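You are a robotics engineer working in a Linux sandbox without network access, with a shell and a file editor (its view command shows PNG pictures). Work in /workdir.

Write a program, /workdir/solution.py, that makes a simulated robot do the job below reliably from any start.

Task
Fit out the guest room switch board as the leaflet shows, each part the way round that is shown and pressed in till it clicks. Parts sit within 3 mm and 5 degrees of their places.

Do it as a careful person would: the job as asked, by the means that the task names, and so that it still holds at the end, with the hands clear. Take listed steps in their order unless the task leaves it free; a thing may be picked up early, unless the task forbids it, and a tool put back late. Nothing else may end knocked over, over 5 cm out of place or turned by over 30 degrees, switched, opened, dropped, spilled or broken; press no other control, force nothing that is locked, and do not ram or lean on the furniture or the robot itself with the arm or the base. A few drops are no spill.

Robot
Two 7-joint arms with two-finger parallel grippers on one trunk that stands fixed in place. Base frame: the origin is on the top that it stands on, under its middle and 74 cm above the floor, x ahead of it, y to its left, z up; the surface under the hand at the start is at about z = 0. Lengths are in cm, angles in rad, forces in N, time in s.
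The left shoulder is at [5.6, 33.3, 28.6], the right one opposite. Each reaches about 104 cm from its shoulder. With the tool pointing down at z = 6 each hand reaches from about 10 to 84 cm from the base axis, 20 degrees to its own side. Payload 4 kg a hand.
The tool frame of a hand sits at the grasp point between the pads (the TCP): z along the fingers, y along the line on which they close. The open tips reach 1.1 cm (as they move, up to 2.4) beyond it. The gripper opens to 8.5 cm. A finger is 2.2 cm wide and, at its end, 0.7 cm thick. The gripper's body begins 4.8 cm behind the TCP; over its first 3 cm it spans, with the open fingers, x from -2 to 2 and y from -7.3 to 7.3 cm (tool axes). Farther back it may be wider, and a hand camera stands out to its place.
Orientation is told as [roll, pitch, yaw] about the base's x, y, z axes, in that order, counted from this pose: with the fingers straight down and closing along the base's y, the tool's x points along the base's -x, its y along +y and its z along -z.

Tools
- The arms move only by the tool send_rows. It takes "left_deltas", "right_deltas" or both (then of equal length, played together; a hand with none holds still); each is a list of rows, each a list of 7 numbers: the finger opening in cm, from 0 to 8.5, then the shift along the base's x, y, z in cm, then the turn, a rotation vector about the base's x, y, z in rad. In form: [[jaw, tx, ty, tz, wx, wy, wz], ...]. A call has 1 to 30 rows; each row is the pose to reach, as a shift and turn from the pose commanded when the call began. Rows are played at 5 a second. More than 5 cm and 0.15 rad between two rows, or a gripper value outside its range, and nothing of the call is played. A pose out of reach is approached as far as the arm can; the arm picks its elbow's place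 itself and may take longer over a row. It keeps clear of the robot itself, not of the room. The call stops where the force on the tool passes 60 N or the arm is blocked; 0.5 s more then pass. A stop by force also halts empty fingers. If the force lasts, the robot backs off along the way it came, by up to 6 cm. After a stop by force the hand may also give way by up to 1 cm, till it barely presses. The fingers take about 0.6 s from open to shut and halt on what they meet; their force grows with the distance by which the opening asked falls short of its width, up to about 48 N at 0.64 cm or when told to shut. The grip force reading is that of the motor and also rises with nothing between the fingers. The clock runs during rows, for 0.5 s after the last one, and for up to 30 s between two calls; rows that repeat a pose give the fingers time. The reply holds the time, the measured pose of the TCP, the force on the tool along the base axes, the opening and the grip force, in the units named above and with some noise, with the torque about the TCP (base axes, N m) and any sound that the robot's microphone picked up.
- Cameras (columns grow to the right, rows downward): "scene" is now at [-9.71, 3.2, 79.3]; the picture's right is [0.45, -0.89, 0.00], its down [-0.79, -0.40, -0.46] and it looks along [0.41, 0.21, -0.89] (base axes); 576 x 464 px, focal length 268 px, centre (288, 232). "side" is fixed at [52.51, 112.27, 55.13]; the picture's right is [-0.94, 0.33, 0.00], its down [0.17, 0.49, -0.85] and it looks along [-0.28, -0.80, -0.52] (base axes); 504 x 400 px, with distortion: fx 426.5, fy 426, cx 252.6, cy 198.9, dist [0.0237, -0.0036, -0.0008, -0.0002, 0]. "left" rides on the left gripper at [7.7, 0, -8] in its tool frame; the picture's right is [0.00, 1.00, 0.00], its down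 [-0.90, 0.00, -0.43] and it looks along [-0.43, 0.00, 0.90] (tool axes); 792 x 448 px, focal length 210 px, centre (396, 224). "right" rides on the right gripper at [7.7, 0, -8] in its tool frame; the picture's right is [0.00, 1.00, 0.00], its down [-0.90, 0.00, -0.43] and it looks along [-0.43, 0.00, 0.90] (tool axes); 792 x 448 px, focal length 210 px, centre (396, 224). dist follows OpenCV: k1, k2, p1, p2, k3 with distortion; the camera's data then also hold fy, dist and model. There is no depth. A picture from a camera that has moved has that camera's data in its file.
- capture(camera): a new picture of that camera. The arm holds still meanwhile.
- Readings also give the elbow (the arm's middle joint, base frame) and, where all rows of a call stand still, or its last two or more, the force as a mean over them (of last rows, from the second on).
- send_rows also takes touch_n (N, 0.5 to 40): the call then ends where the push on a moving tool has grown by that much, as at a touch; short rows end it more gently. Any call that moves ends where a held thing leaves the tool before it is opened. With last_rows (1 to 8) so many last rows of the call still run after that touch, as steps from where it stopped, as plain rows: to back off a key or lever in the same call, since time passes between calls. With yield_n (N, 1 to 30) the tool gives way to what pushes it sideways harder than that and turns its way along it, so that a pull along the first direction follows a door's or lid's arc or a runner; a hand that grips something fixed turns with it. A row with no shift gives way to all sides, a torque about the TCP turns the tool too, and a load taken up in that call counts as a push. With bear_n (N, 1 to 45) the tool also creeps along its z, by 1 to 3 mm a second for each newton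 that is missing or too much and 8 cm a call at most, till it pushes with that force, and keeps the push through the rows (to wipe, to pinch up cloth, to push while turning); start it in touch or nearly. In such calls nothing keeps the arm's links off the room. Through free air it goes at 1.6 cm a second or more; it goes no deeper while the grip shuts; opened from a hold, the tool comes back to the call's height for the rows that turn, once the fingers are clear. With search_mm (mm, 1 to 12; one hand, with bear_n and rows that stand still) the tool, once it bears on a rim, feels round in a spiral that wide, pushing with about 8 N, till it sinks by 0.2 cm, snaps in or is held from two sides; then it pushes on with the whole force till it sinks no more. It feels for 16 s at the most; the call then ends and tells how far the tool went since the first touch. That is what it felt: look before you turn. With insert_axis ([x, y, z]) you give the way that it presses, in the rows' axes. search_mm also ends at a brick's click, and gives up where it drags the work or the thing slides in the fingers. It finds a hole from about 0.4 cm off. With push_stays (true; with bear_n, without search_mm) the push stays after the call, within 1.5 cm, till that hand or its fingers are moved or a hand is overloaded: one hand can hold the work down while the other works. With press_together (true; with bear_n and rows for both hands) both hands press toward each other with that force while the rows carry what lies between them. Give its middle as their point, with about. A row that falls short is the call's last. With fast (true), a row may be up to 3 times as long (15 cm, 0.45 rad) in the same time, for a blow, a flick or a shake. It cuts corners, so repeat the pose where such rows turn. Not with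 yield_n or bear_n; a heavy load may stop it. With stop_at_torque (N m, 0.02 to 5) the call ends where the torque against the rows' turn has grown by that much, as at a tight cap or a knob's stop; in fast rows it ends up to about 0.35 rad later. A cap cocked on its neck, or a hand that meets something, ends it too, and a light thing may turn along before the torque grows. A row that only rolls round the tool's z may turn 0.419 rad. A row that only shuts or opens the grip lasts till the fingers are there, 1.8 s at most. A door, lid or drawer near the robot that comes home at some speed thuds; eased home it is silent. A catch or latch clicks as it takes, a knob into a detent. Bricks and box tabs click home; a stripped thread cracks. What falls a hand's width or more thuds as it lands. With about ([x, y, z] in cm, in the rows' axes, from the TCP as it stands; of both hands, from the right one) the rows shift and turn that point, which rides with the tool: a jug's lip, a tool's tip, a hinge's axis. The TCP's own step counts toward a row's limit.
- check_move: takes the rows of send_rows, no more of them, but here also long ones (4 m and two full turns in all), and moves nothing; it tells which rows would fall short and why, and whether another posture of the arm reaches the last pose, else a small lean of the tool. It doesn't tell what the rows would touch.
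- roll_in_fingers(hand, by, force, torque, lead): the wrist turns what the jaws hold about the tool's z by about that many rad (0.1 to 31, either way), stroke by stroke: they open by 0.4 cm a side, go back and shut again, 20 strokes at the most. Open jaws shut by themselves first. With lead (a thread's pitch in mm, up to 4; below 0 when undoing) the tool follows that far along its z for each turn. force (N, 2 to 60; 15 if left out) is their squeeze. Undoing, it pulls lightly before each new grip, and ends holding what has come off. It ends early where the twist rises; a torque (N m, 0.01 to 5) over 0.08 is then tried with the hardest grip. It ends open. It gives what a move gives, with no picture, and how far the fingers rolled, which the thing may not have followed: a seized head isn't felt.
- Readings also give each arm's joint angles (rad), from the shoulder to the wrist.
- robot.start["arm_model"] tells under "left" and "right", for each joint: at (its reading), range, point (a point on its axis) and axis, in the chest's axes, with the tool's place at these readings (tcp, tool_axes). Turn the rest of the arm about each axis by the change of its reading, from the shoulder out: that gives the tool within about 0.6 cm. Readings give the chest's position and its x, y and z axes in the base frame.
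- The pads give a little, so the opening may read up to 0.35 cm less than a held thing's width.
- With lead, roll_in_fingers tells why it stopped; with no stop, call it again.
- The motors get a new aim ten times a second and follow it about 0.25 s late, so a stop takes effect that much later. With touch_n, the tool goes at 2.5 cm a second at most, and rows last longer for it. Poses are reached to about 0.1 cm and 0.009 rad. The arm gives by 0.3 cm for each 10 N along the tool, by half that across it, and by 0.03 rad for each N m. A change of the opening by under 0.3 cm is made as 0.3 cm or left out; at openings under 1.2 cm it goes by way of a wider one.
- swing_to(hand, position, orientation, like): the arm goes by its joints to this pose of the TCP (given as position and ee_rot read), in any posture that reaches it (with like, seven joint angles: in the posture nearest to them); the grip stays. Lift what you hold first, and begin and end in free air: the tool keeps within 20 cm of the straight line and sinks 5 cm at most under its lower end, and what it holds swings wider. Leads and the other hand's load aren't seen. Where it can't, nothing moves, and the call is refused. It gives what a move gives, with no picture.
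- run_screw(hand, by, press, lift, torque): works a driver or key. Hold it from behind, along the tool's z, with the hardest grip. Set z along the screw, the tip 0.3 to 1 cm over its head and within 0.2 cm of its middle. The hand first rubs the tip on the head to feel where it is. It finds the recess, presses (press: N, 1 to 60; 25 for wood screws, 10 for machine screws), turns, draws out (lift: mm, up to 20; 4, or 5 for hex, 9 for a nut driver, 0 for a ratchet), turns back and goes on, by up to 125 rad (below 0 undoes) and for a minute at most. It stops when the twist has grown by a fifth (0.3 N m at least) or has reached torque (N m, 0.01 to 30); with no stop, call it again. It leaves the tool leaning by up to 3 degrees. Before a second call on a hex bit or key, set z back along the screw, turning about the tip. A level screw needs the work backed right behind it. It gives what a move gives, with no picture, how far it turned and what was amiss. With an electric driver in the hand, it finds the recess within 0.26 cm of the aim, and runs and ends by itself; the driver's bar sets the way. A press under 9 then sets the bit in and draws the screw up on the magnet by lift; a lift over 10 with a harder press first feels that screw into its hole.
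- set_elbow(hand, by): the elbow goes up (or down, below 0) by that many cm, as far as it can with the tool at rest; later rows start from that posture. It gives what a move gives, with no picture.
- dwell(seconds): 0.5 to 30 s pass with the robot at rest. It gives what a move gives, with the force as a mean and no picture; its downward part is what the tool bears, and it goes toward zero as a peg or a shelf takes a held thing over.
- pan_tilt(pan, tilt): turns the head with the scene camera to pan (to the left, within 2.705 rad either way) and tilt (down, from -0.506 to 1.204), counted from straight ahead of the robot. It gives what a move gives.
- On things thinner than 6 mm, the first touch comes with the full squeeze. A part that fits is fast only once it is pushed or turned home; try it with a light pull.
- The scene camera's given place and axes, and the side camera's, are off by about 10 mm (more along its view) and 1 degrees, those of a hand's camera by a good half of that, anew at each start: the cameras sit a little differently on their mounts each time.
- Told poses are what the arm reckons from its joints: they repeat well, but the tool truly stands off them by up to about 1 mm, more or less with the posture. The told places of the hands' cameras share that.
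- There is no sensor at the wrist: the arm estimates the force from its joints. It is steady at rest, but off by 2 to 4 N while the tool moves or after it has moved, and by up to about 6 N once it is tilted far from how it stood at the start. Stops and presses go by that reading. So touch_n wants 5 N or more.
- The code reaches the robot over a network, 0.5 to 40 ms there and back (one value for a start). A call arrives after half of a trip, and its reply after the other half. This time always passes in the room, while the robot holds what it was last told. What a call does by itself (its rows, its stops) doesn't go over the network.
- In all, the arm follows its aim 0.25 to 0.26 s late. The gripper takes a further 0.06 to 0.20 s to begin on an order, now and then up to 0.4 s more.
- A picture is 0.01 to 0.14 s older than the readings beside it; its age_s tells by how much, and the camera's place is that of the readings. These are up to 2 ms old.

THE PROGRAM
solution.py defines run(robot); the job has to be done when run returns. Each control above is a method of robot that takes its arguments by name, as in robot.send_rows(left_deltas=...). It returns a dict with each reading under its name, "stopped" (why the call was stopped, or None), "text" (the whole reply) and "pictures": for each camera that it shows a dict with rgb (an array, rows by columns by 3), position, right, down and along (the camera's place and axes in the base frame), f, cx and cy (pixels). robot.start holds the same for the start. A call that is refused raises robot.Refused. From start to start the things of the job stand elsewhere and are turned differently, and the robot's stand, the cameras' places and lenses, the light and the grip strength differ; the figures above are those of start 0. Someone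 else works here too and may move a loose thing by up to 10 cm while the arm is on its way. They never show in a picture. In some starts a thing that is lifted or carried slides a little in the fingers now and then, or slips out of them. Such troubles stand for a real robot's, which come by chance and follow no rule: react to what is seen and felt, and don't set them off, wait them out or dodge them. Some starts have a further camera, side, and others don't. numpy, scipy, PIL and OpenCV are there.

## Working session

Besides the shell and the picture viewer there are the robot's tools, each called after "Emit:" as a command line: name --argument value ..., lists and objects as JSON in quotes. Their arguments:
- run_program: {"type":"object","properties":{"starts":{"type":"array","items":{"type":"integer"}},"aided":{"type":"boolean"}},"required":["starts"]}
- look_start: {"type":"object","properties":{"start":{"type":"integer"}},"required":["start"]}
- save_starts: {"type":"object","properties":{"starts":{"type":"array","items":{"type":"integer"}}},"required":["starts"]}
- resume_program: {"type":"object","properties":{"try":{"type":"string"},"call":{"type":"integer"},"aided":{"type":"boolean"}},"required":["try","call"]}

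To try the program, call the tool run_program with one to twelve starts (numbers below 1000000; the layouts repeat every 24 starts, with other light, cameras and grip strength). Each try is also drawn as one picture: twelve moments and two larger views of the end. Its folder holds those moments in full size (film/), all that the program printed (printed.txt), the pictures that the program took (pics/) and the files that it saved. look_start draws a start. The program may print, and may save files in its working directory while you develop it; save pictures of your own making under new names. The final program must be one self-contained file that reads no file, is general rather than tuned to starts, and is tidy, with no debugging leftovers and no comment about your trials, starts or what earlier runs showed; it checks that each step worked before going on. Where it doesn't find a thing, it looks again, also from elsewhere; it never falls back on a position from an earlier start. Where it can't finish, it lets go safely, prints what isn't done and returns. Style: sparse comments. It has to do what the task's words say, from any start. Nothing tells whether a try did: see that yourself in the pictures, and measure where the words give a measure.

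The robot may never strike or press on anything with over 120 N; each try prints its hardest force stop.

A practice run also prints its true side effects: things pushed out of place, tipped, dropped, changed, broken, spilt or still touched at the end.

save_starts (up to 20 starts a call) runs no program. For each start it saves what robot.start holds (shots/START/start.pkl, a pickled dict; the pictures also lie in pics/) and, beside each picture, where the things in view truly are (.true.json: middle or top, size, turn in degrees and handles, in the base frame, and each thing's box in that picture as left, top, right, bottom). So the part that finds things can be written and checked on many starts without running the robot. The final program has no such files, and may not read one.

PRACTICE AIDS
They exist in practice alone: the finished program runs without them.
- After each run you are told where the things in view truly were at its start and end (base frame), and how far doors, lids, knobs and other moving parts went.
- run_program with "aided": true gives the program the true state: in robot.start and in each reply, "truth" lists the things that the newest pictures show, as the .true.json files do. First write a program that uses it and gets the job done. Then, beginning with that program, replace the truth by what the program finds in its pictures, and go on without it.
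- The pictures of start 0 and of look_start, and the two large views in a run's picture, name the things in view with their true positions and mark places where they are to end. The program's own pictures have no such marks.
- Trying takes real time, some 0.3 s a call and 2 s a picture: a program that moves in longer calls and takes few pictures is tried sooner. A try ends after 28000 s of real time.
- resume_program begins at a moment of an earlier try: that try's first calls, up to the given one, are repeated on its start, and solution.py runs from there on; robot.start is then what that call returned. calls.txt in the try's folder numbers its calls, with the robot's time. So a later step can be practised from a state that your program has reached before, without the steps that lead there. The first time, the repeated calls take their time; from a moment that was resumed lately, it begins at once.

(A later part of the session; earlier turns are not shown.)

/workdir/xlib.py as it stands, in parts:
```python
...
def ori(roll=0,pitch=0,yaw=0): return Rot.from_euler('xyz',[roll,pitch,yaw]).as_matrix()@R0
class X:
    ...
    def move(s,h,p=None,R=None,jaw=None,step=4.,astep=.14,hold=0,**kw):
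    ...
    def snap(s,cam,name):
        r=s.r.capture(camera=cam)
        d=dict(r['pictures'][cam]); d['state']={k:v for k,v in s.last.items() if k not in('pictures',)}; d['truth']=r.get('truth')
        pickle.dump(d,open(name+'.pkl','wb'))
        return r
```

```bash
cd /workdir; ls runs runs/003_start0 runs/003_start0/*/; cut -c1-300 runs/003_start0/printed.txt; cat runs/003_start0/calls.txt | cut -c1-200
```

```text
runs:
003_start0

runs/003_start0:
calls.txt
film
film.png
l0.pkl
l1.pkl
l10.pkl
l2.pkl
l3.pkl
l4.pkl
l5.pkl
l6.pkl
l7.pkl
l8.pkl
l9.pkl
pics
printed.txt
solution.py

runs/003_start0/film/:
00_0s.png
01_0s.png
02_5s.png
03_5s.png
04_11s.png
05_11s.png
06_17s.png
07_17s.png
08_22s.png
09_22s.png
10_24s.png
11_24s.png

runs/003_start0/pics/:
000_left.json
000_left.png
000_right.json
000_right.png
000_scene.json
000_scene.png
000_side.json
000_side.png
005_left.json
005_left.png
007_left.json
007_left.png
010_left.json
010_left.png
012_left.json
012_left.png
014_left.json
014_left.png
016_left.json
016_left.png
019_left.json
019_left.png
021_left.json
021_left.png
023_left.json
023_left.png
026_left.json
026_left.png
028_left.json
028_left.png
/workdir/runs/003_start0 True 2
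['Refused', 'start']
time: 2.3
left_position: [17.16, 66.2, 34.06]
left_ee_rot: [0.0, 0.0, -0.002]
left_ft_force: [0.5, 0.4, -0.2]
left_moment: [-0.08, 0.0, 0.05]
left_opening: 8.52
left_finger_force: 0.1
left_joint angles: [-0.909, 0.093, 0.38, 1.66, -0.033, 1.396, -1.847]
left_elbow: [8.1, 36.59, 70.48]
right_position: [34.95, -25.01, 32.05]
right_ee_rot: [0.003, 0.0, -0.002]
right_ft_force: [-1.1, -0.1, 0.3]
right_moment: [0.07, -0.13, 0.09]
right_opening: 8.52
right_finger_force: 0.0
right_joint angles: [0.433, -0.016, 0.169, 1.833, 0.0, 1.325, 2.876]
right_elbow: [5.7, -33.7, 70.7]
right joints allow a turn about the tool's z of: [5.934, -0.175]
chest position: [-0.0, -0.0, 28.57]
chest axes: [[1.0, -0.0001, 0.0], [0.0001, 1.0, 0.0], [0.0, 0.0, 1.0]]
head pan, tilt: [0.469, 1.093] [] ['stopped', 'text', 'time', 'left_position', 'left_ee_rot', 'left_ft_force', 'left_moment', 'left_opening', 'left_finger_force', 'left_joint angles', 'left_elbow', 'right_position', 'right_ee_rot', 'right_ft_force', 'right_moment', 'right_opening', 'right_finger_for
[49.98, 32.01, 24.04] [0.003, -0.498, 0.003] [0.469, 0.101, 0.476, 2.138, -0.096, 0.419, -3.074]
[50.03, 21.96, 23.98] [0.0, -0.501, 0.0] [1.368, 0.267, 1.234, 2.101, -0.339, 0.471, -3.084]
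[50.09, 12.04, 24.03] [-0.004, -0.501, 0.0] [1.583, 0.527, 1.395, 1.972, -0.625, 0.639, -3.06]
[46.03, 11.87, 14.07] [0.001, -0.347, 0.0] [1.464, 0.696, 1.276, 2.082, -0.948, 0.668, -2.803]
[45.91, 22.1, 14.01] [0.0, -0.349, 0.0] [1.229, 0.538, 1.218, 2.232, -0.997, 0.543, -2.461]
[46.01, 32.0, 13.94] [-0.005, -0.352, 0.002] [0.869, 0.442, 1.117, 2.29, -1.068, 0.513, -2.084]
taken
[36.04, 27.96, 20.04] [0.007, -0.002, -0.002] [1.333, 0.482, 1.604, 2.128, -0.541, 1.093, -2.595]
[{'name': 'neon indicator', 'centre': [53.8, 54.8, 1.2], 'size': [2.4, 4.5, 3.4], 'yaw': 61.0, 'tilt': 82, 'foot_top_z': [-0.3, 2.6]}, {'name': 'rocker switch', 'centre': [24.0, 60.7, 1.4], 'size': [2.4, 4.5, 2.8], 'yaw': -168.0, 'tilt': 0, 'foot_top_z': [0.0, 2.8]}, {'name': 'rocker switch', 'centr
[35.94, 28.08, 7.92] [0.0, 0.002, -0.003] [0.979, 0.661, 1.178, 2.309, -0.927, 0.791, -2.276]
[{'name': 'neon indicator', 'centre': [53.8, 54.8, 1.2], 'size': [2.4, 4.5, 3.4], 'yaw': 61.0, 'tilt': 82, 'foot_top_z': [-0.3, 2.6]}, {'name': 'rocker switch', 'centre': [24.0, 60.7, 1.4], 'size': [2.4, 4.5, 2.8], 'yaw': -168.0, 'tilt': 0, 'foot_top_z': [0.0, 2.8]}, {'name': 'rocker switch', 'centr
[35.98, 19.98, 7.06] [-0.002, 0.0, -0.003] [1.19, 0.723, 1.152, 2.248, -0.969, 0.824, -2.513]
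[{'name': 'neon indicator', 'centre': [53.8, 54.8, 1.2], 'size': [2.4, 4.5, 3.4], 'yaw': 61.0, 'tilt': 82, 'foot_top_z': [-0.3, 2.6]}, {'name': 'rocker switch', 'centre': [24.0, 60.7, 1.4], 'size': [2.4, 4.5, 2.8], 'yaw': -168.0, 'tilt': 0, 'foot_top_z': [0.0, 2.8]}, {'name': 'rocker switch', 'centr
[36.08, 35.9, 6.97] [0.0, 0.0, 0.003] [0.688, 0.67, 1.131, 2.323, -0.962, 0.754, -1.997]
[{'name': 'neon indicator', 'centre': [53.8, 54.8, 1.2], 'size': [2.4, 4.5, 3.4], 'yaw': 61.0, 'tilt': 82, 'foot_top_z': [-0.3, 2.6]}, {'name': 'rocker switch', 'centre': [24.0, 60.7, 1.4], 'size': [2.4, 4.5, 2.8], 'yaw': -168.0, 'tilt': 0, 'foot_top_z': [0.0, 2.8]}, {'name': 'rocker switch', 'centr
[41.92, 11.97, 5.97] [0.002, 0.0, 0.003] [1.218, 0.871, 1.1, 1.967, -0.976, 0.967, -2.763]
[{'name': 'neon indicator', 'centre': [53.8, 54.8, 1.2], 'size': [2.4, 4.5, 3.4], 'yaw': 61.0, 'tilt': 82, 'foot_top_z': [-0.3, 2.6]}, {'name': 'rocker switch', 'centre': [24.0, 60.7, 1.4], 'size': [2.4, 4.5, 2.8], 'yaw': -168.0, 'tilt': 0, 'foot_top_z': [0.0, 2.8]}, {'name': 'rocker switch', 'centr
1 2.3 s send_rows
2 5.2 s send_rows
3 7.5 s send_rows
4 7.5 s capture
5 9.1 s send_rows
6 9.1 s capture
7 11.0 s send_rows
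8 11.0 s capture
9 12.9 s send_rows
10 12.9 s capture
11 14.0 s send_rows
12 14.0 s capture
13 15.2 s send_rows
14 15.2 s capture
15 16.9 s send_rows
16 16.9 s capture
17 18.2 s send_rows
18 18.2 s capture
19 20.1 s send_rows
20 20.1 s capture
21 22.4 s send_rows
22 22.4 s capture
23 24.5 s send_rows
24 24.5 s capture
```

View /workdir/runs/003_start0/film.png

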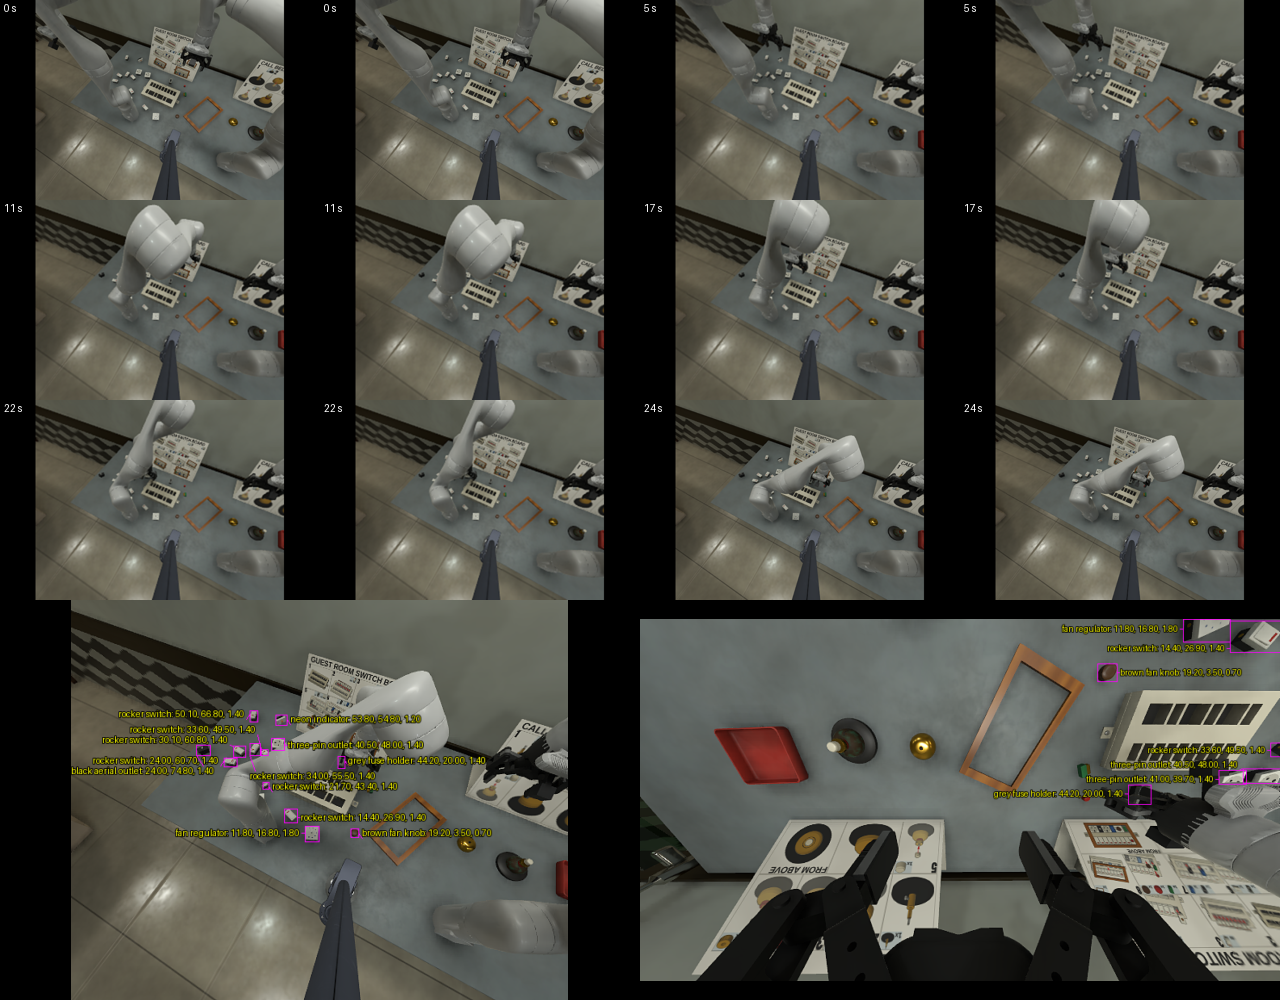

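```bash
cd /workdir; python3 -c "
import cv2,numpy as np,pickle
L=[pickle.load(open(f'runs/003_start0/l{k}.pkl','rb'))['rgb'][::-1,::-1,::-1] for k in range(11)]
cv2.imwrite('v/a.png',np.vstack([np.hstack(L[i*2:i*2+2]) for i in range(3)]))
cv2.imwrite('v/b.png',np.vstack([np.hstack(L[7+i*2:9+i*2]) for i in range(2)]))
"
```

```text
(no output)
```

View /workdir/v/a.png

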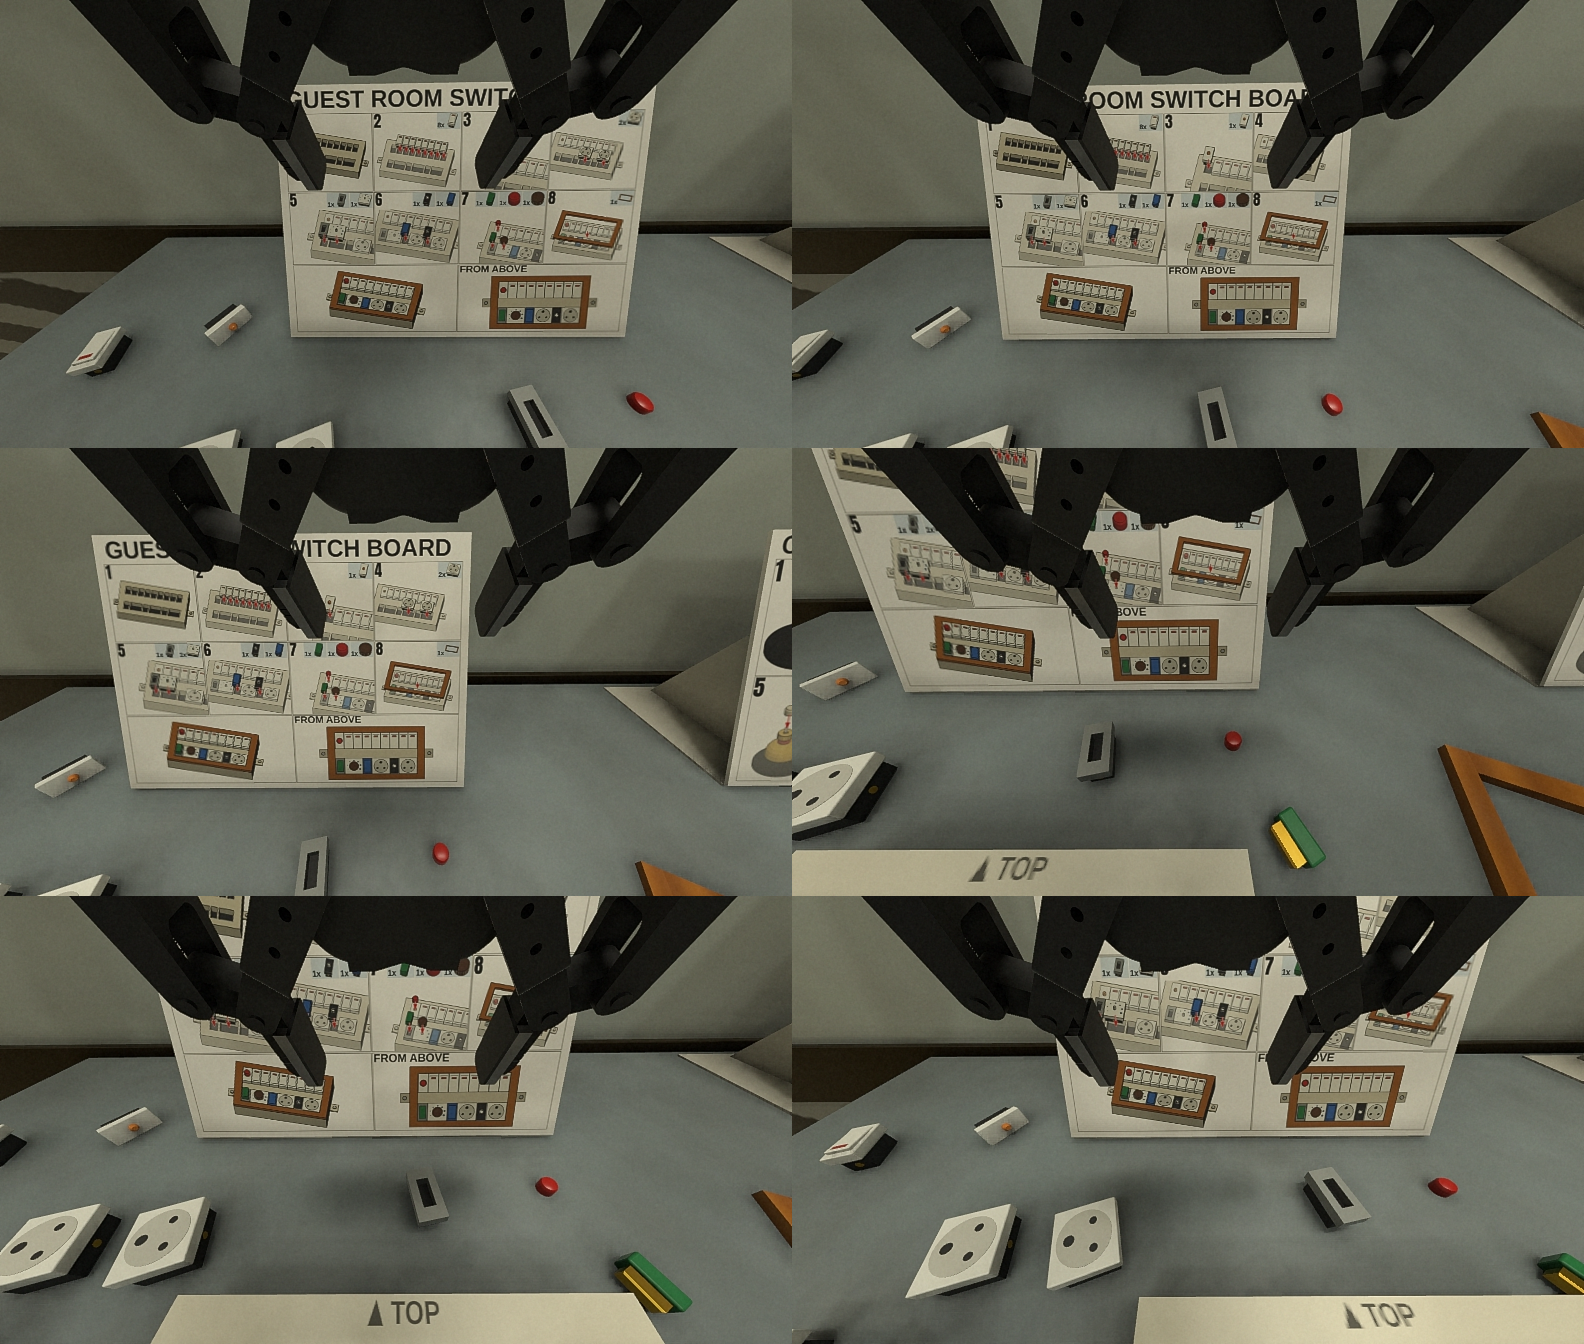

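View /workdir/v/b.png

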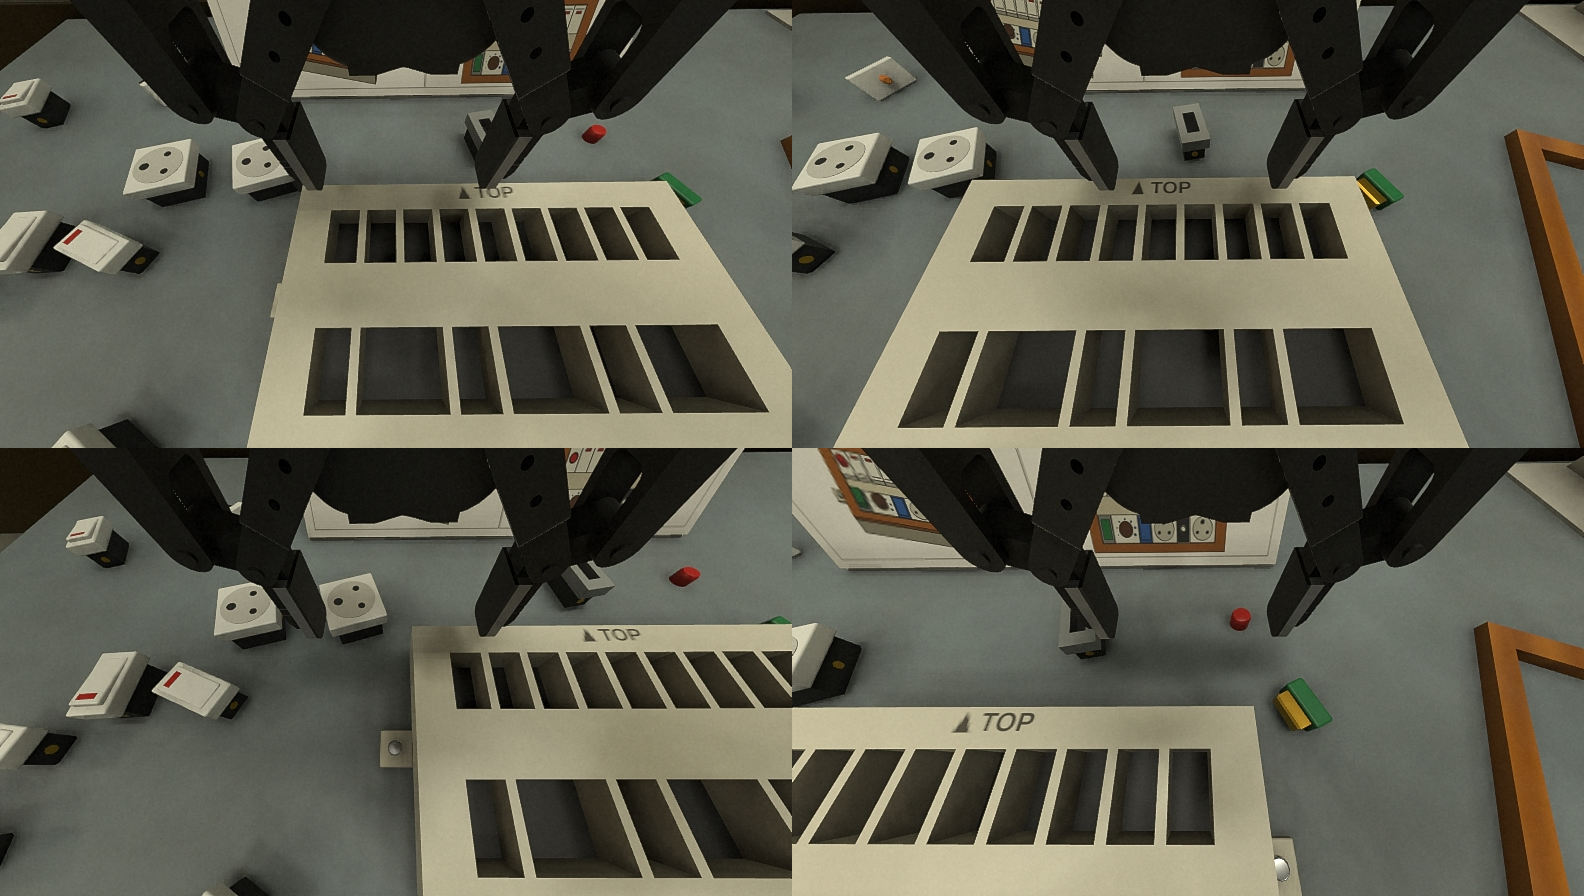

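```bash
cd /workdir; cat > geo.py <<'E'
import numpy as np, pickle, cv2, json
def load(f): return pickle.load(open(f,'rb'))
def axes(c): return np.array([c['right'],c['down'],c['along']],float)
def ray(c,u,v): return np.array([(u-c['cx'])/c['f'],(v-c['cy'])/c['f'],1])@axes(c)
def hit(c,u,v,z=0):
    r=ray(c,u,v); return c['position']+r*(z-c['position'][2])/r[2]
def proj(c,P):
    q=(np.asarray(P,float)-c['position'])@axes(c).T
    return q[...,:2]/q[...,2:]*c['f']+[c['cx'],c['cy']]
def tri(obs):
    A=np.zeros((3,3));b=np.zeros(3)
    for c,u,v in obs:
        r=ray(c,u,v); r/=np.linalg.norm(r); M=np.eye(3)-np.outer(r,r); A+=M; b+=M@c['position']
    return np.linalg.solve(A,b)
def rect(c,o,ex,ey,w,h,s,interp=cv2.INTER_CUBIC):
    u,v=np.meshgrid((np.arange(int(w*s))+.5)/s-w/2,(np.arange(int(h*s))+.5)/s-h/2)
    P=np.array(o)+u[...,None]*np.array(ex)+v[...,None]*np.array(ey)
    q=(proj(c,P)-.5).astype(np.float32)
    return cv2.remap(np.ascontiguousarray(c['rgb'][...,::-1]),q[...,0],q[...,1],interp)
def sheet(ims,n):
    ims=list(ims)
    while len(ims)%n: ims.append(np.zeros_like(ims[0]))
    return np.vstack([np.hstack(ims[i:i+n]) for i in range(0,len(ims),n)])
E
python3 -c "
from geo import *
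L=[load(f'runs/003_start0/l{k}.pkl') for k in range(11)]
F=lambda k,u,v:(L[k],792-u%792,448-v%448)
print(tri([F(0,657,83),F(2,472,532)]))
print(tri([F(0,625,336),F(2,464,786),F(4,553,1134)]))
print(tri([F(0,292,336),F(2,131,787),F(4,198,1136)]))
print('board',tri([F(4,178,1295),F(7,302,184),F(8,971,180),F(9,412,627)]),tri([F(4,628,1293),F(7,666,181),F(8,1354,176),F(10,1255,706)]))
"
```

```text
[66.93504034  3.71601774 26.33366091]
[52.57933628  3.35343472  0.33033986]
[52.53281725 45.35764716  0.06968386]
board [37.43702548 34.79250976  3.24189349] [37.48930248  8.48970571  3.41576802]
```

```bash
cd /workdir; python3 -c "
from geo import *
from xlib import ori
np.set_printoptions(precision=3,suppress=True)
for s in range(24):
    d=load(f'shots/{s}/start.pkl')
    o=[]
    for h in ('left','right'):
        c=d['pictures'][h]; R=ori(*d[h+'_ee_rot'])
        o+=[R.T@(c['position']-d[h+'_position']),R.T@c['along'],c['f'],c['cx'],c['rgb'].shape[:2],'dist' in c]
    print(s,*o,d['chest position'],d['arm_model']['left']['point'][0],'dist' in d['pictures']['scene'],d['left_joint angles'])
"
cat > x1.py <<'E'
def run(robot):
    x=X(robot)
    r=x.move('right',[35,-25,32])
    r=x.move('left',[38,45,30]); 
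    k=0
    up=np.array([.49,0,.872]); n=np.array([-.872,0,.49])
    for j,t in enumerate((28,20,11.5)):
        for y in ((39,29,19,9) if j!=1 else (9,19,29,39)):
            r=x.move('left',np.array([52.5,y,0])+up*t+n*3.2,ori(0,-0.8,0)); print(r['left_position'],r['left_ee_rot'],r['left_joint angles'])
            r=x.snap('left',f'l{k}'); k+=1
    r=x.move('left',[38,30,20],ori())
E
cat xlib.py x1.py > solution.py
```

```text
0 [ 7.71  -0.105 -8.02 ] [-0.43   0.002  0.903] 210.4 396.0 (448, 792) False [ 7.6   -0.019 -7.96 ] [-0.43   0.     0.903] 210.4 396.0 (448, 792) False [-0.0, -0.0, 28.57] [6.0, 33.0, -12.83] False [-0.909, 0.093, 0.38, 1.66, -0.033, 1.396, -1.847]
1 [ 7.62 -0.04 -8.01] [-0.431 -0.001  0.902] 210.4 396.0 (448, 792) False [ 7.72  0.12 -7.87] [-0.431 -0.001  0.902] 210.4 396.0 (448, 792) False [-0.0, -0.01, 28.57] [6.0, 33.0, -12.83] False [-0.925, 0.084, 0.374, 1.618, -0.031, 1.445, -1.841]
2 [ 7.83 -0.1  -8.03] [-0.43   0.001  0.903] 210.4 396.0 (448, 792) False [ 7.59  -0.119 -7.88 ] [-0.43   0.     0.903] 210.4 396.0 (448, 792) False [-0.0, 0.01, 28.59] [6.0, 33.0, -12.83] False [-0.51, 0.401, 0.258, 1.463, -0.103, 1.29, -2.365]
3 [ 7.61  -0.065 -8.01 ] [-0.43  -0.001  0.903] 210.4 396.0 (448, 792) False [ 7.6    0.086 -7.92 ] [-0.429 -0.002  0.903] 210.4 396.0 (448, 792) False [0.01, 0.01, 28.59] [6.0, 33.0, -12.83] False [-0.923, 0.428, 0.524, 1.367, -0.211, 1.405, -1.698]
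4 [ 7.854  0.056 -8.056] [-0.429 -0.     0.903] 210.4 396.0 (448, 792) False [ 7.749 -0.167 -7.901] [-0.43  -0.     0.903] 210.4 396.0 (448, 792) False [-0.01, -0.01, 28.55] [6.0, 33.0, -12.83] False [-0.939, 0.098, 0.36, 1.7, -0.035, 1.347, -1.836]
5 [ 7.708  0.116 -8.031] [-0.43  -0.001  0.903] 210.4 396.0 (448, 792) False [ 7.794 -0.06  -7.896] [-0.43  -0.     0.903] 210.4 396.0 (448, 792) False [0.01, -0.0, 28.58] [6.0, 33.0, -12.83] False [-0.096, 0.365, 0.607, 1.468, -0.209, 1.372, -2.428]
6 [ 7.6   0.04 -8.  ] [-0.43   0.     0.903] 210.4 396.0 (448, 792) False [ 7.764  0.09  -7.925] [-0.43  -0.001  0.903] 210.4 396.0 (448, 792) False [-0.01, -0.01, 28.57] [6.0, 33.0, -12.83] False [0.312, 0.284, 0.815, 1.691, -0.215, 1.26, -2.592]
7 [ 7.734 -0.07  -7.995] [-0.43   0.001  0.903] 210.4 396.0 (448, 792) False [ 7.62 -0.09 -7.91] [-0.43   0.001  0.903] 210.4 396.0 (448, 792) False [-0.0, -0.01, 28.58] [6.0, 33.0, -12.83] False [-0.068, 0.141, 0.478, 1.578, -0.066, 1.436, -2.592]
8 [ 7.66 -0.11 -8.03] [-0.43   0.001  0.903] 210.4 396.0 (448, 792) False [ 7.504  0.015 -7.895] [-0.429  0.002  0.903] 210.4 396.0 (448, 792) False [0.01, -0.01, 28.58] [6.0, 33.0, -12.83] False [-0.504, 0.4, 0.243, 1.428, -0.096, 1.325, -2.389]
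9 [ 7.804 -0.041 -8.066] [-0.428  0.001  0.904] 210.4 396.0 (448, 792) False [ 7.66 -0.14 -7.91] [-0.429  0.     0.903] 210.4 396.0 (448, 792) False [0.01, -0.0, 28.58] [6.0, 33.0, -12.83] False [-1.466, 0.098, 0.115, 1.73, -0.012, 1.311, -1.557]
10 [ 7.73  0.11 -8.05] [-0.428 -0.002  0.904] 210.4 396.0 (448, 792) False [ 7.83  -0.086 -7.91 ] [-0.428 -0.001  0.904] 210.4 396.0 (448, 792) False [0.02, -0.0, 28.59] [6.0, 33.0, -12.83] False [-1.342, 0.426, 0.328, 1.429, -0.138, 1.309, -1.461]
11 [ 7.836 -0.012 -8.014] [-0.431  0.001  0.902] 210.4 396.0 (448, 792) False [ 7.7   -0.153 -7.89 ] [-0.431  0.001  0.902] 210.4 396.0 (448, 792) False [-0.0, 0.01, 28.59] [6.0, 33.0, -12.83] False [-1.356, 0.422, 0.297, 1.421, -0.124, 1.316, -1.482]
12 [ 7.64 -0.12 -8.04] [-0.43   0.001  0.903] 210.4 396.0 (448, 792) False [ 7.51  0.05 -7.88] [-0.431  0.002  0.903] 210.4 396.0 (448, 792) False [0.01, 0.01, 28.59] [6.0, 33.0, -12.83] False [-0.939, 0.089, 0.354, 1.632, -0.031, 1.428, -1.845]
13 [ 7.75  0.09 -8.03] [-0.43   0.002  0.903] 210.4 396.0 (448, 792) False [ 7.77  -0.096 -7.91 ] [-0.429  0.002  0.903] 210.4 396.0 (448, 792) False [-0.01, 0.02, 28.57] [6.0, 33.0, -12.83] False [-1.482, 0.099, 0.098, 1.731, -0.01, 1.311, -1.56]
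14 [ 7.766  0.084 -8.014] [-0.431  0.001  0.902] 210.4 396.0 (448, 792) False [ 7.85 -0.07 -7.89] [-0.43   0.001  0.903] 210.4 396.0 (448, 792) False [0.0, -0.01, 28.59] [6.0, 33.0, -12.83] False [-0.34, 0.436, 0.403, 1.408, -0.171, 1.332, -2.391]
15 [ 7.68 -0.1  -8.05] [-0.429 -0.001  0.903] 210.4 396.0 (448, 792) False [ 7.55  -0.011 -7.91 ] [-0.428 -0.001  0.904] 210.4 396.0 (448, 792) False [-0.0, 0.0, 28.59] [6.0, 33.0, -12.83] False [-1.522, 0.079, 0.052, 1.613, -0.003, 1.449, -1.567]
16 [ 7.79   0.114 -8.02 ] [-0.432  0.001  0.902] 210.4 396.0 (448, 792) False [ 7.82 -0.1  -7.89] [-0.431  0.     0.902] 210.4 396.0 (448, 792) False [0.02, -0.01, 28.58] [6.0, 33.0, -12.83] False [-0.314, 0.068, 0.323, 1.627, -0.023, 1.45, -2.501]
17 [ 7.62  -0.099 -8.03 ] [-0.43  -0.002  0.903] 210.4 396.0 (448, 792) False [ 7.58  0.14 -7.88] [-0.43  -0.003  0.903] 210.4 396.0 (448, 792) False [0.01, 0.02, 28.57] [6.0, 33.0, -12.83] False [-1.052, 0.431, 0.312, 1.443, -0.134, 1.286, -1.765]
18 [ 7.79  -0.036 -8.01 ] [-0.43   0.001  0.903] 210.4 396.0 (448, 792) False [ 7.634 -0.096 -7.945] [-0.429  0.001  0.903] 210.4 396.0 (448, 792) False [-0.0, -0.0, 28.58] [6.0, 33.0, -12.83] False [-1.405, 0.428, 0.234, 1.442, -0.099, 1.283, -1.496]
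19 [ 7.784 -0.056 -8.036] [-0.43  -0.     0.903] 210.4 396.0 (448, 792) False [ 7.64  -0.143 -7.9  ] [-0.43   0.001  0.903] 210.4 396.0 (448, 792) False [-0.01, -0.02, 28.58] [6.0, 33.0, -12.83] False [-0.464, 0.407, 0.293, 1.433, -0.119, 1.318, -2.377]
20 [ 7.76  -0.066 -8.02 ] [-0.43  -0.     0.903] 210.4 396.0 (448, 792) False [ 7.64  -0.095 -7.93 ] [-0.43   0.001  0.903] 210.4 396.0 (448, 792) False [-0.0, 0.01, 28.58] [6.0, 33.0, -12.83] False [-1.045, 0.421, 0.328, 1.419, -0.136, 1.325, -1.761]
21 [ 7.63  0.09 -7.99] [-0.431 -0.002  0.902] 210.4 396.0 (448, 792) False [ 7.79  0.1  -7.92] [-0.43  -0.001  0.903] 210.4 396.0 (448, 792) False [-0.0, 0.02, 28.59] [6.0, 33.0, -12.83] False [-0.166, 0.41, 0.557, 1.487, -0.222, 1.309, -2.4]
22 [ 7.61   0.045 -8.02 ] [-0.432  0.001  0.902] 210.4 396.0 (448, 792) False [ 7.736  0.087 -7.905] [-0.432  0.001  0.902] 210.4 396.0 (448, 792) False [0.0, 0.01, 28.58] [6.0, 33.0, -12.83] False [-0.096, 0.161, 0.372, 1.611, -0.059, 1.381, -2.665]
23 [ 7.8   0.   -7.98] [-0.431  0.     0.902] 210.4 396.0 (448, 792) False [ 7.67  -0.119 -7.95 ] [-0.429  0.     0.903] 210.4 396.0 (448, 792) False [-0.01, -0.03, 28.58] [6.0, 33.0, -12.83] False [0.281, 0.236, 0.764, 1.566, -0.164, 1.405, -2.644]
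```

Emit:
run_program --starts '[0]' --aided true

```text
start 0: the program ran to its end; ended at 25 s after 27 calls; force stops 0; side effects: none; picture: runs/004_start0/film.png
truly, at the start (base frame, cm): neon indicator middle [53.8, 54.8, 1.2], turned 61.0 degrees; rocker switch middle [24.0, 60.7, 1.4], turned -168.0 degrees; rocker switch middle [15.0, 39.7, 1.4], turned 124.0 degrees; rocker switch middle [30.1, 60.8, 1.4], turned -7.0 degrees; rocker switch middle [14.4, 26.9, 1.4], turned -19.0 degrees; rocker switch middle [33.6, 49.5, 1.4], turned -22.0 degrees; rocker switch middle [34.0, 55.5, 1.4], turned 94.0 degrees; rocker switch middle [50.1, 66.8, 1.4], turned 111.0 degrees; rocker switch middle [21.7, 43.4, 1.4], turned 152.0 degrees; grey fuse holder middle [44.2, 20.0, 1.4], turned 101.0 degrees; fan regulator middle [11.8, 16.8, 1.8], turned -156.0 degrees; blue chime switch middle [14.8, 48.9, 1.4], turned -150.0 degrees; three-pin outlet middle [40.5, 48.0, 1.4], turned 16.0 degrees; black aerial outlet middle [24.0, 74.8, 1.4], turned -124.0 degrees; three-pin outlet middle [41.0, 39.7, 1.4], turned 18.0 degrees; brown fan knob middle [19.2, 3.5, 0.7], turned 99.0 degrees
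truly, at the end (base frame, cm): neon indicator middle [53.8, 54.8, 1.2], turned 61.0 degrees; rocker switch middle [24.0, 60.7, 1.4], turned -168.0 degrees; rocker switch middle [15.0, 39.7, 1.4], turned 124.0 degrees; rocker switch middle [30.1, 60.8, 1.4], turned -7.0 degrees; rocker switch middle [14.4, 26.9, 1.4], turned -19.0 degrees; rocker switch middle [33.6, 49.5, 1.4], turned -22.0 degrees; rocker switch middle [34.0, 55.5, 1.4], turned 94.0 degrees; rocker switch middle [50.1, 66.8, 1.4], turned 111.0 degrees; rocker switch middle [21.7, 43.4, 1.4], turned 152.0 degrees; grey fuse holder middle [44.2, 20.0, 1.4], turned 101.0 degrees; fan regulator middle [11.8, 16.8, 1.8], turned -156.0 degrees; blue chime switch middle [14.8, 48.9, 1.4], turned -150.0 degrees; three-pin outlet middle [40.5, 48.0, 1.4], turned 16.0 degrees; black aerial outlet middle [24.0, 74.8, 1.4], turned -124.0 degrees; three-pin outlet middle [41.0, 39.7, 1.4], turned 18.0 degrees; brown fan knob middle [19.2, 3.5, 0.7], turned 99.0 degrees
[63.52, 38.9, 25.96] [0.0, -0.796, -0.002] [-0.407, 0.325, -0.302, 1.997, -0.41, 0.051, -2.578]
[63.45, 29.04, 25.99] [0.005, -0.803, -0.003] [0.351, 0.298, 0.302, 2.028, -0.49, 0.03, -2.756]
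[63.39, 18.96, 25.96] [0.002, -0.796, 0.002] [1.009, 0.429, 0.859, 1.963, -0.675, 0.138, -2.836]
[63.36, 9.11, 25.96] [-0.004, -0.801, 0.003] [1.365, 0.7, 1.239, 1.827, -0.974, 0.375, -2.827]
[59.57, 9.0, 18.99] [-0.004, -0.801, 0.003] [1.248, 0.628, 0.869, 2.005, -1.15, 0.017, -2.653]
[59.46, 18.95, 19.08] [0.003, -0.8, -0.007] [0.663, 0.426, 0.319, 2.155, -0.789, -0.234, -2.716]
[59.5, 29.0, 19.04] [0.002, -0.801, -0.002] [0.105, 0.38, -0.024, 2.229, -0.365, -0.281, -2.871]
[59.59, 38.98, 18.98] [0.003, -0.801, 0.0] [-0.452, 0.414, -0.337, 2.21, 0.017, -0.251, -2.965]
[55.33, 39.04, 11.55] [-0.007, -0.803, 0.007] [-0.597, 0.639, -0.499, 2.396, -0.12, -0.623, -2.714]
[55.33, 29.0, 11.66] [0.0, -0.798, 0.0] [-0.216, 0.623, -0.48, 2.403, -0.494, -0.726, -2.686]
[55.36, 18.98, 11.54] [0.0, -0.798, 0.0] [0.12, 0.648, -0.476, 2.307, -0.848, -0.784, -2.62]
[55.28, 8.99, 11.57] [0.0, -0.796, 0.0] [0.384, 0.698, -0.471, 2.126, -1.162, -0.824, -2.484]
```

```bash
cd /workdir; python3 -c "
from geo import *
from xlib import ori
np.set_printoptions(precision=3,suppress=True)
for f in [f'runs/003_start0/l{k}.pkl' for k in range(11)]+[f'runs/004_start0/l{k}.pkl' for k in range(0,12,3)]:
    c=load(f); d=c['state'];h='left'; R=ori(*d[h+'_ee_rot'])
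    print(d[h+'_position'],R.T@(c['position']-d[h+'_position']),R.T@c['along'],R.T@c['right'], c['position']-d[h+'_position']-R@[7.7,0,-8],c['age_s'])
L=[load(f'runs/004_start0/l{k}.pkl') for k in range(12)]
up=np.array([.479,0,.878])
ims=[]
for j,t in enumerate((22.,13.3,4.8)):
    row=[]
    for i,y in enumerate((39.5,29.5,19.5,9)):
        c=L[4*j+(i if j!=1 else 3-i)]
        row.append(rect(c,np.array([52.5,y,0])+up*t,[0,-1,0],-up,11,10,42))
    ims.append(np.hstack(row))
cv2.imwrite('v/a.png',np.vstack(ims[:2]))
cv2.imwrite('v/b.png',np.vstack([rect(L[k],np.array([52.5,y,0])+up*4.8,[0,-1,0],-up,16,9,75) for k,y in((10,14.3),(8,34.5))]))
"
```

```text
[49.98, 32.01, 24.04] [ 7.721 -0.094 -8.012] [-0.43   0.001  0.903] [ 0.     1.    -0.001] [-0.024 -0.094 -0.   ] 0.037
[50.03, 21.96, 23.98] [ 7.697 -0.08  -8.034] [-0.431  0.001  0.902] [ 0.001  1.    -0.001] [-0.014 -0.08   0.032] 0.023
[50.09, 12.04, 24.03] [ 7.711 -0.062 -8.03 ] [-0.432  0.001  0.902] [ 0.001  1.    -0.001] [-0.024 -0.062  0.022] 0.041
[46.03, 11.87, 14.07] [ 7.693 -0.092 -8.014] [-0.432  0.002  0.902] [ 0.     1.    -0.002] [ 0.002 -0.092  0.015] 0.036
[45.91, 22.1, 14.01] [ 7.69  -0.08  -8.023] [-0.43   0.     0.903] [-0.001  1.    -0.   ] [ 0.001 -0.08   0.025] 0.04
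[46.01, 32.0, 13.94] [ 7.68  -0.05  -8.009] [-0.432 -0.     0.902] [-0.  1.  0.] [ 0.016 -0.05   0.015] 0.033
[36.04, 27.96, 20.04] [ 7.704 -0.069 -8.006] [-0.431 -0.     0.902] [0. 1. 0.] [-0.004 -0.069  0.006] 0.049
[35.94, 28.08, 7.92] [ 7.726 -0.073 -8.055] [-0.431  0.001  0.902] [ 0.001  1.    -0.   ] [-0.026 -0.073  0.055] 0.052
[35.98, 19.98, 7.06] [ 7.72  -0.079 -8.01 ] [-0.431  0.     0.903] [ 0.001  1.    -0.   ] [-0.02  -0.079  0.01 ] 0.037
[36.08, 35.9, 6.97] [ 7.7   -0.077 -8.02 ] [-0.431  0.001  0.903] [0.001 1.    0.   ] [-0.    -0.077  0.02 ] 0.054
[41.92, 11.97, 5.97] [ 7.69  -0.081 -8.01 ] [-0.431  0.     0.903] [0.002 1.    0.   ] [ 0.01  -0.081  0.01 ] 0.028
[63.52, 38.9, 25.96] [ 7.722 -0.092 -8.016] [-0.431  0.001  0.902] [-0.     1.    -0.001] [-0.027 -0.092 -0.004] 0.053
[63.36, 9.11, 25.96] [ 7.683 -0.079 -8.012] [-0.432  0.001  0.902] [-0.     1.    -0.001] [ 0.004 -0.079  0.021] 0.044
[59.5, 29.0, 19.04] [ 7.654 -0.086 -8.012] [-0.431  0.002  0.902] [ 0.001  1.    -0.002] [ 0.024 -0.086  0.041] 0.045
[55.33, 29.0, 11.66] [ 7.657 -0.12  -8.01 ] [-0.43   0.     0.903] [-0.001  1.    -0.001] [ 0.023 -0.12   0.038] 0.026
```

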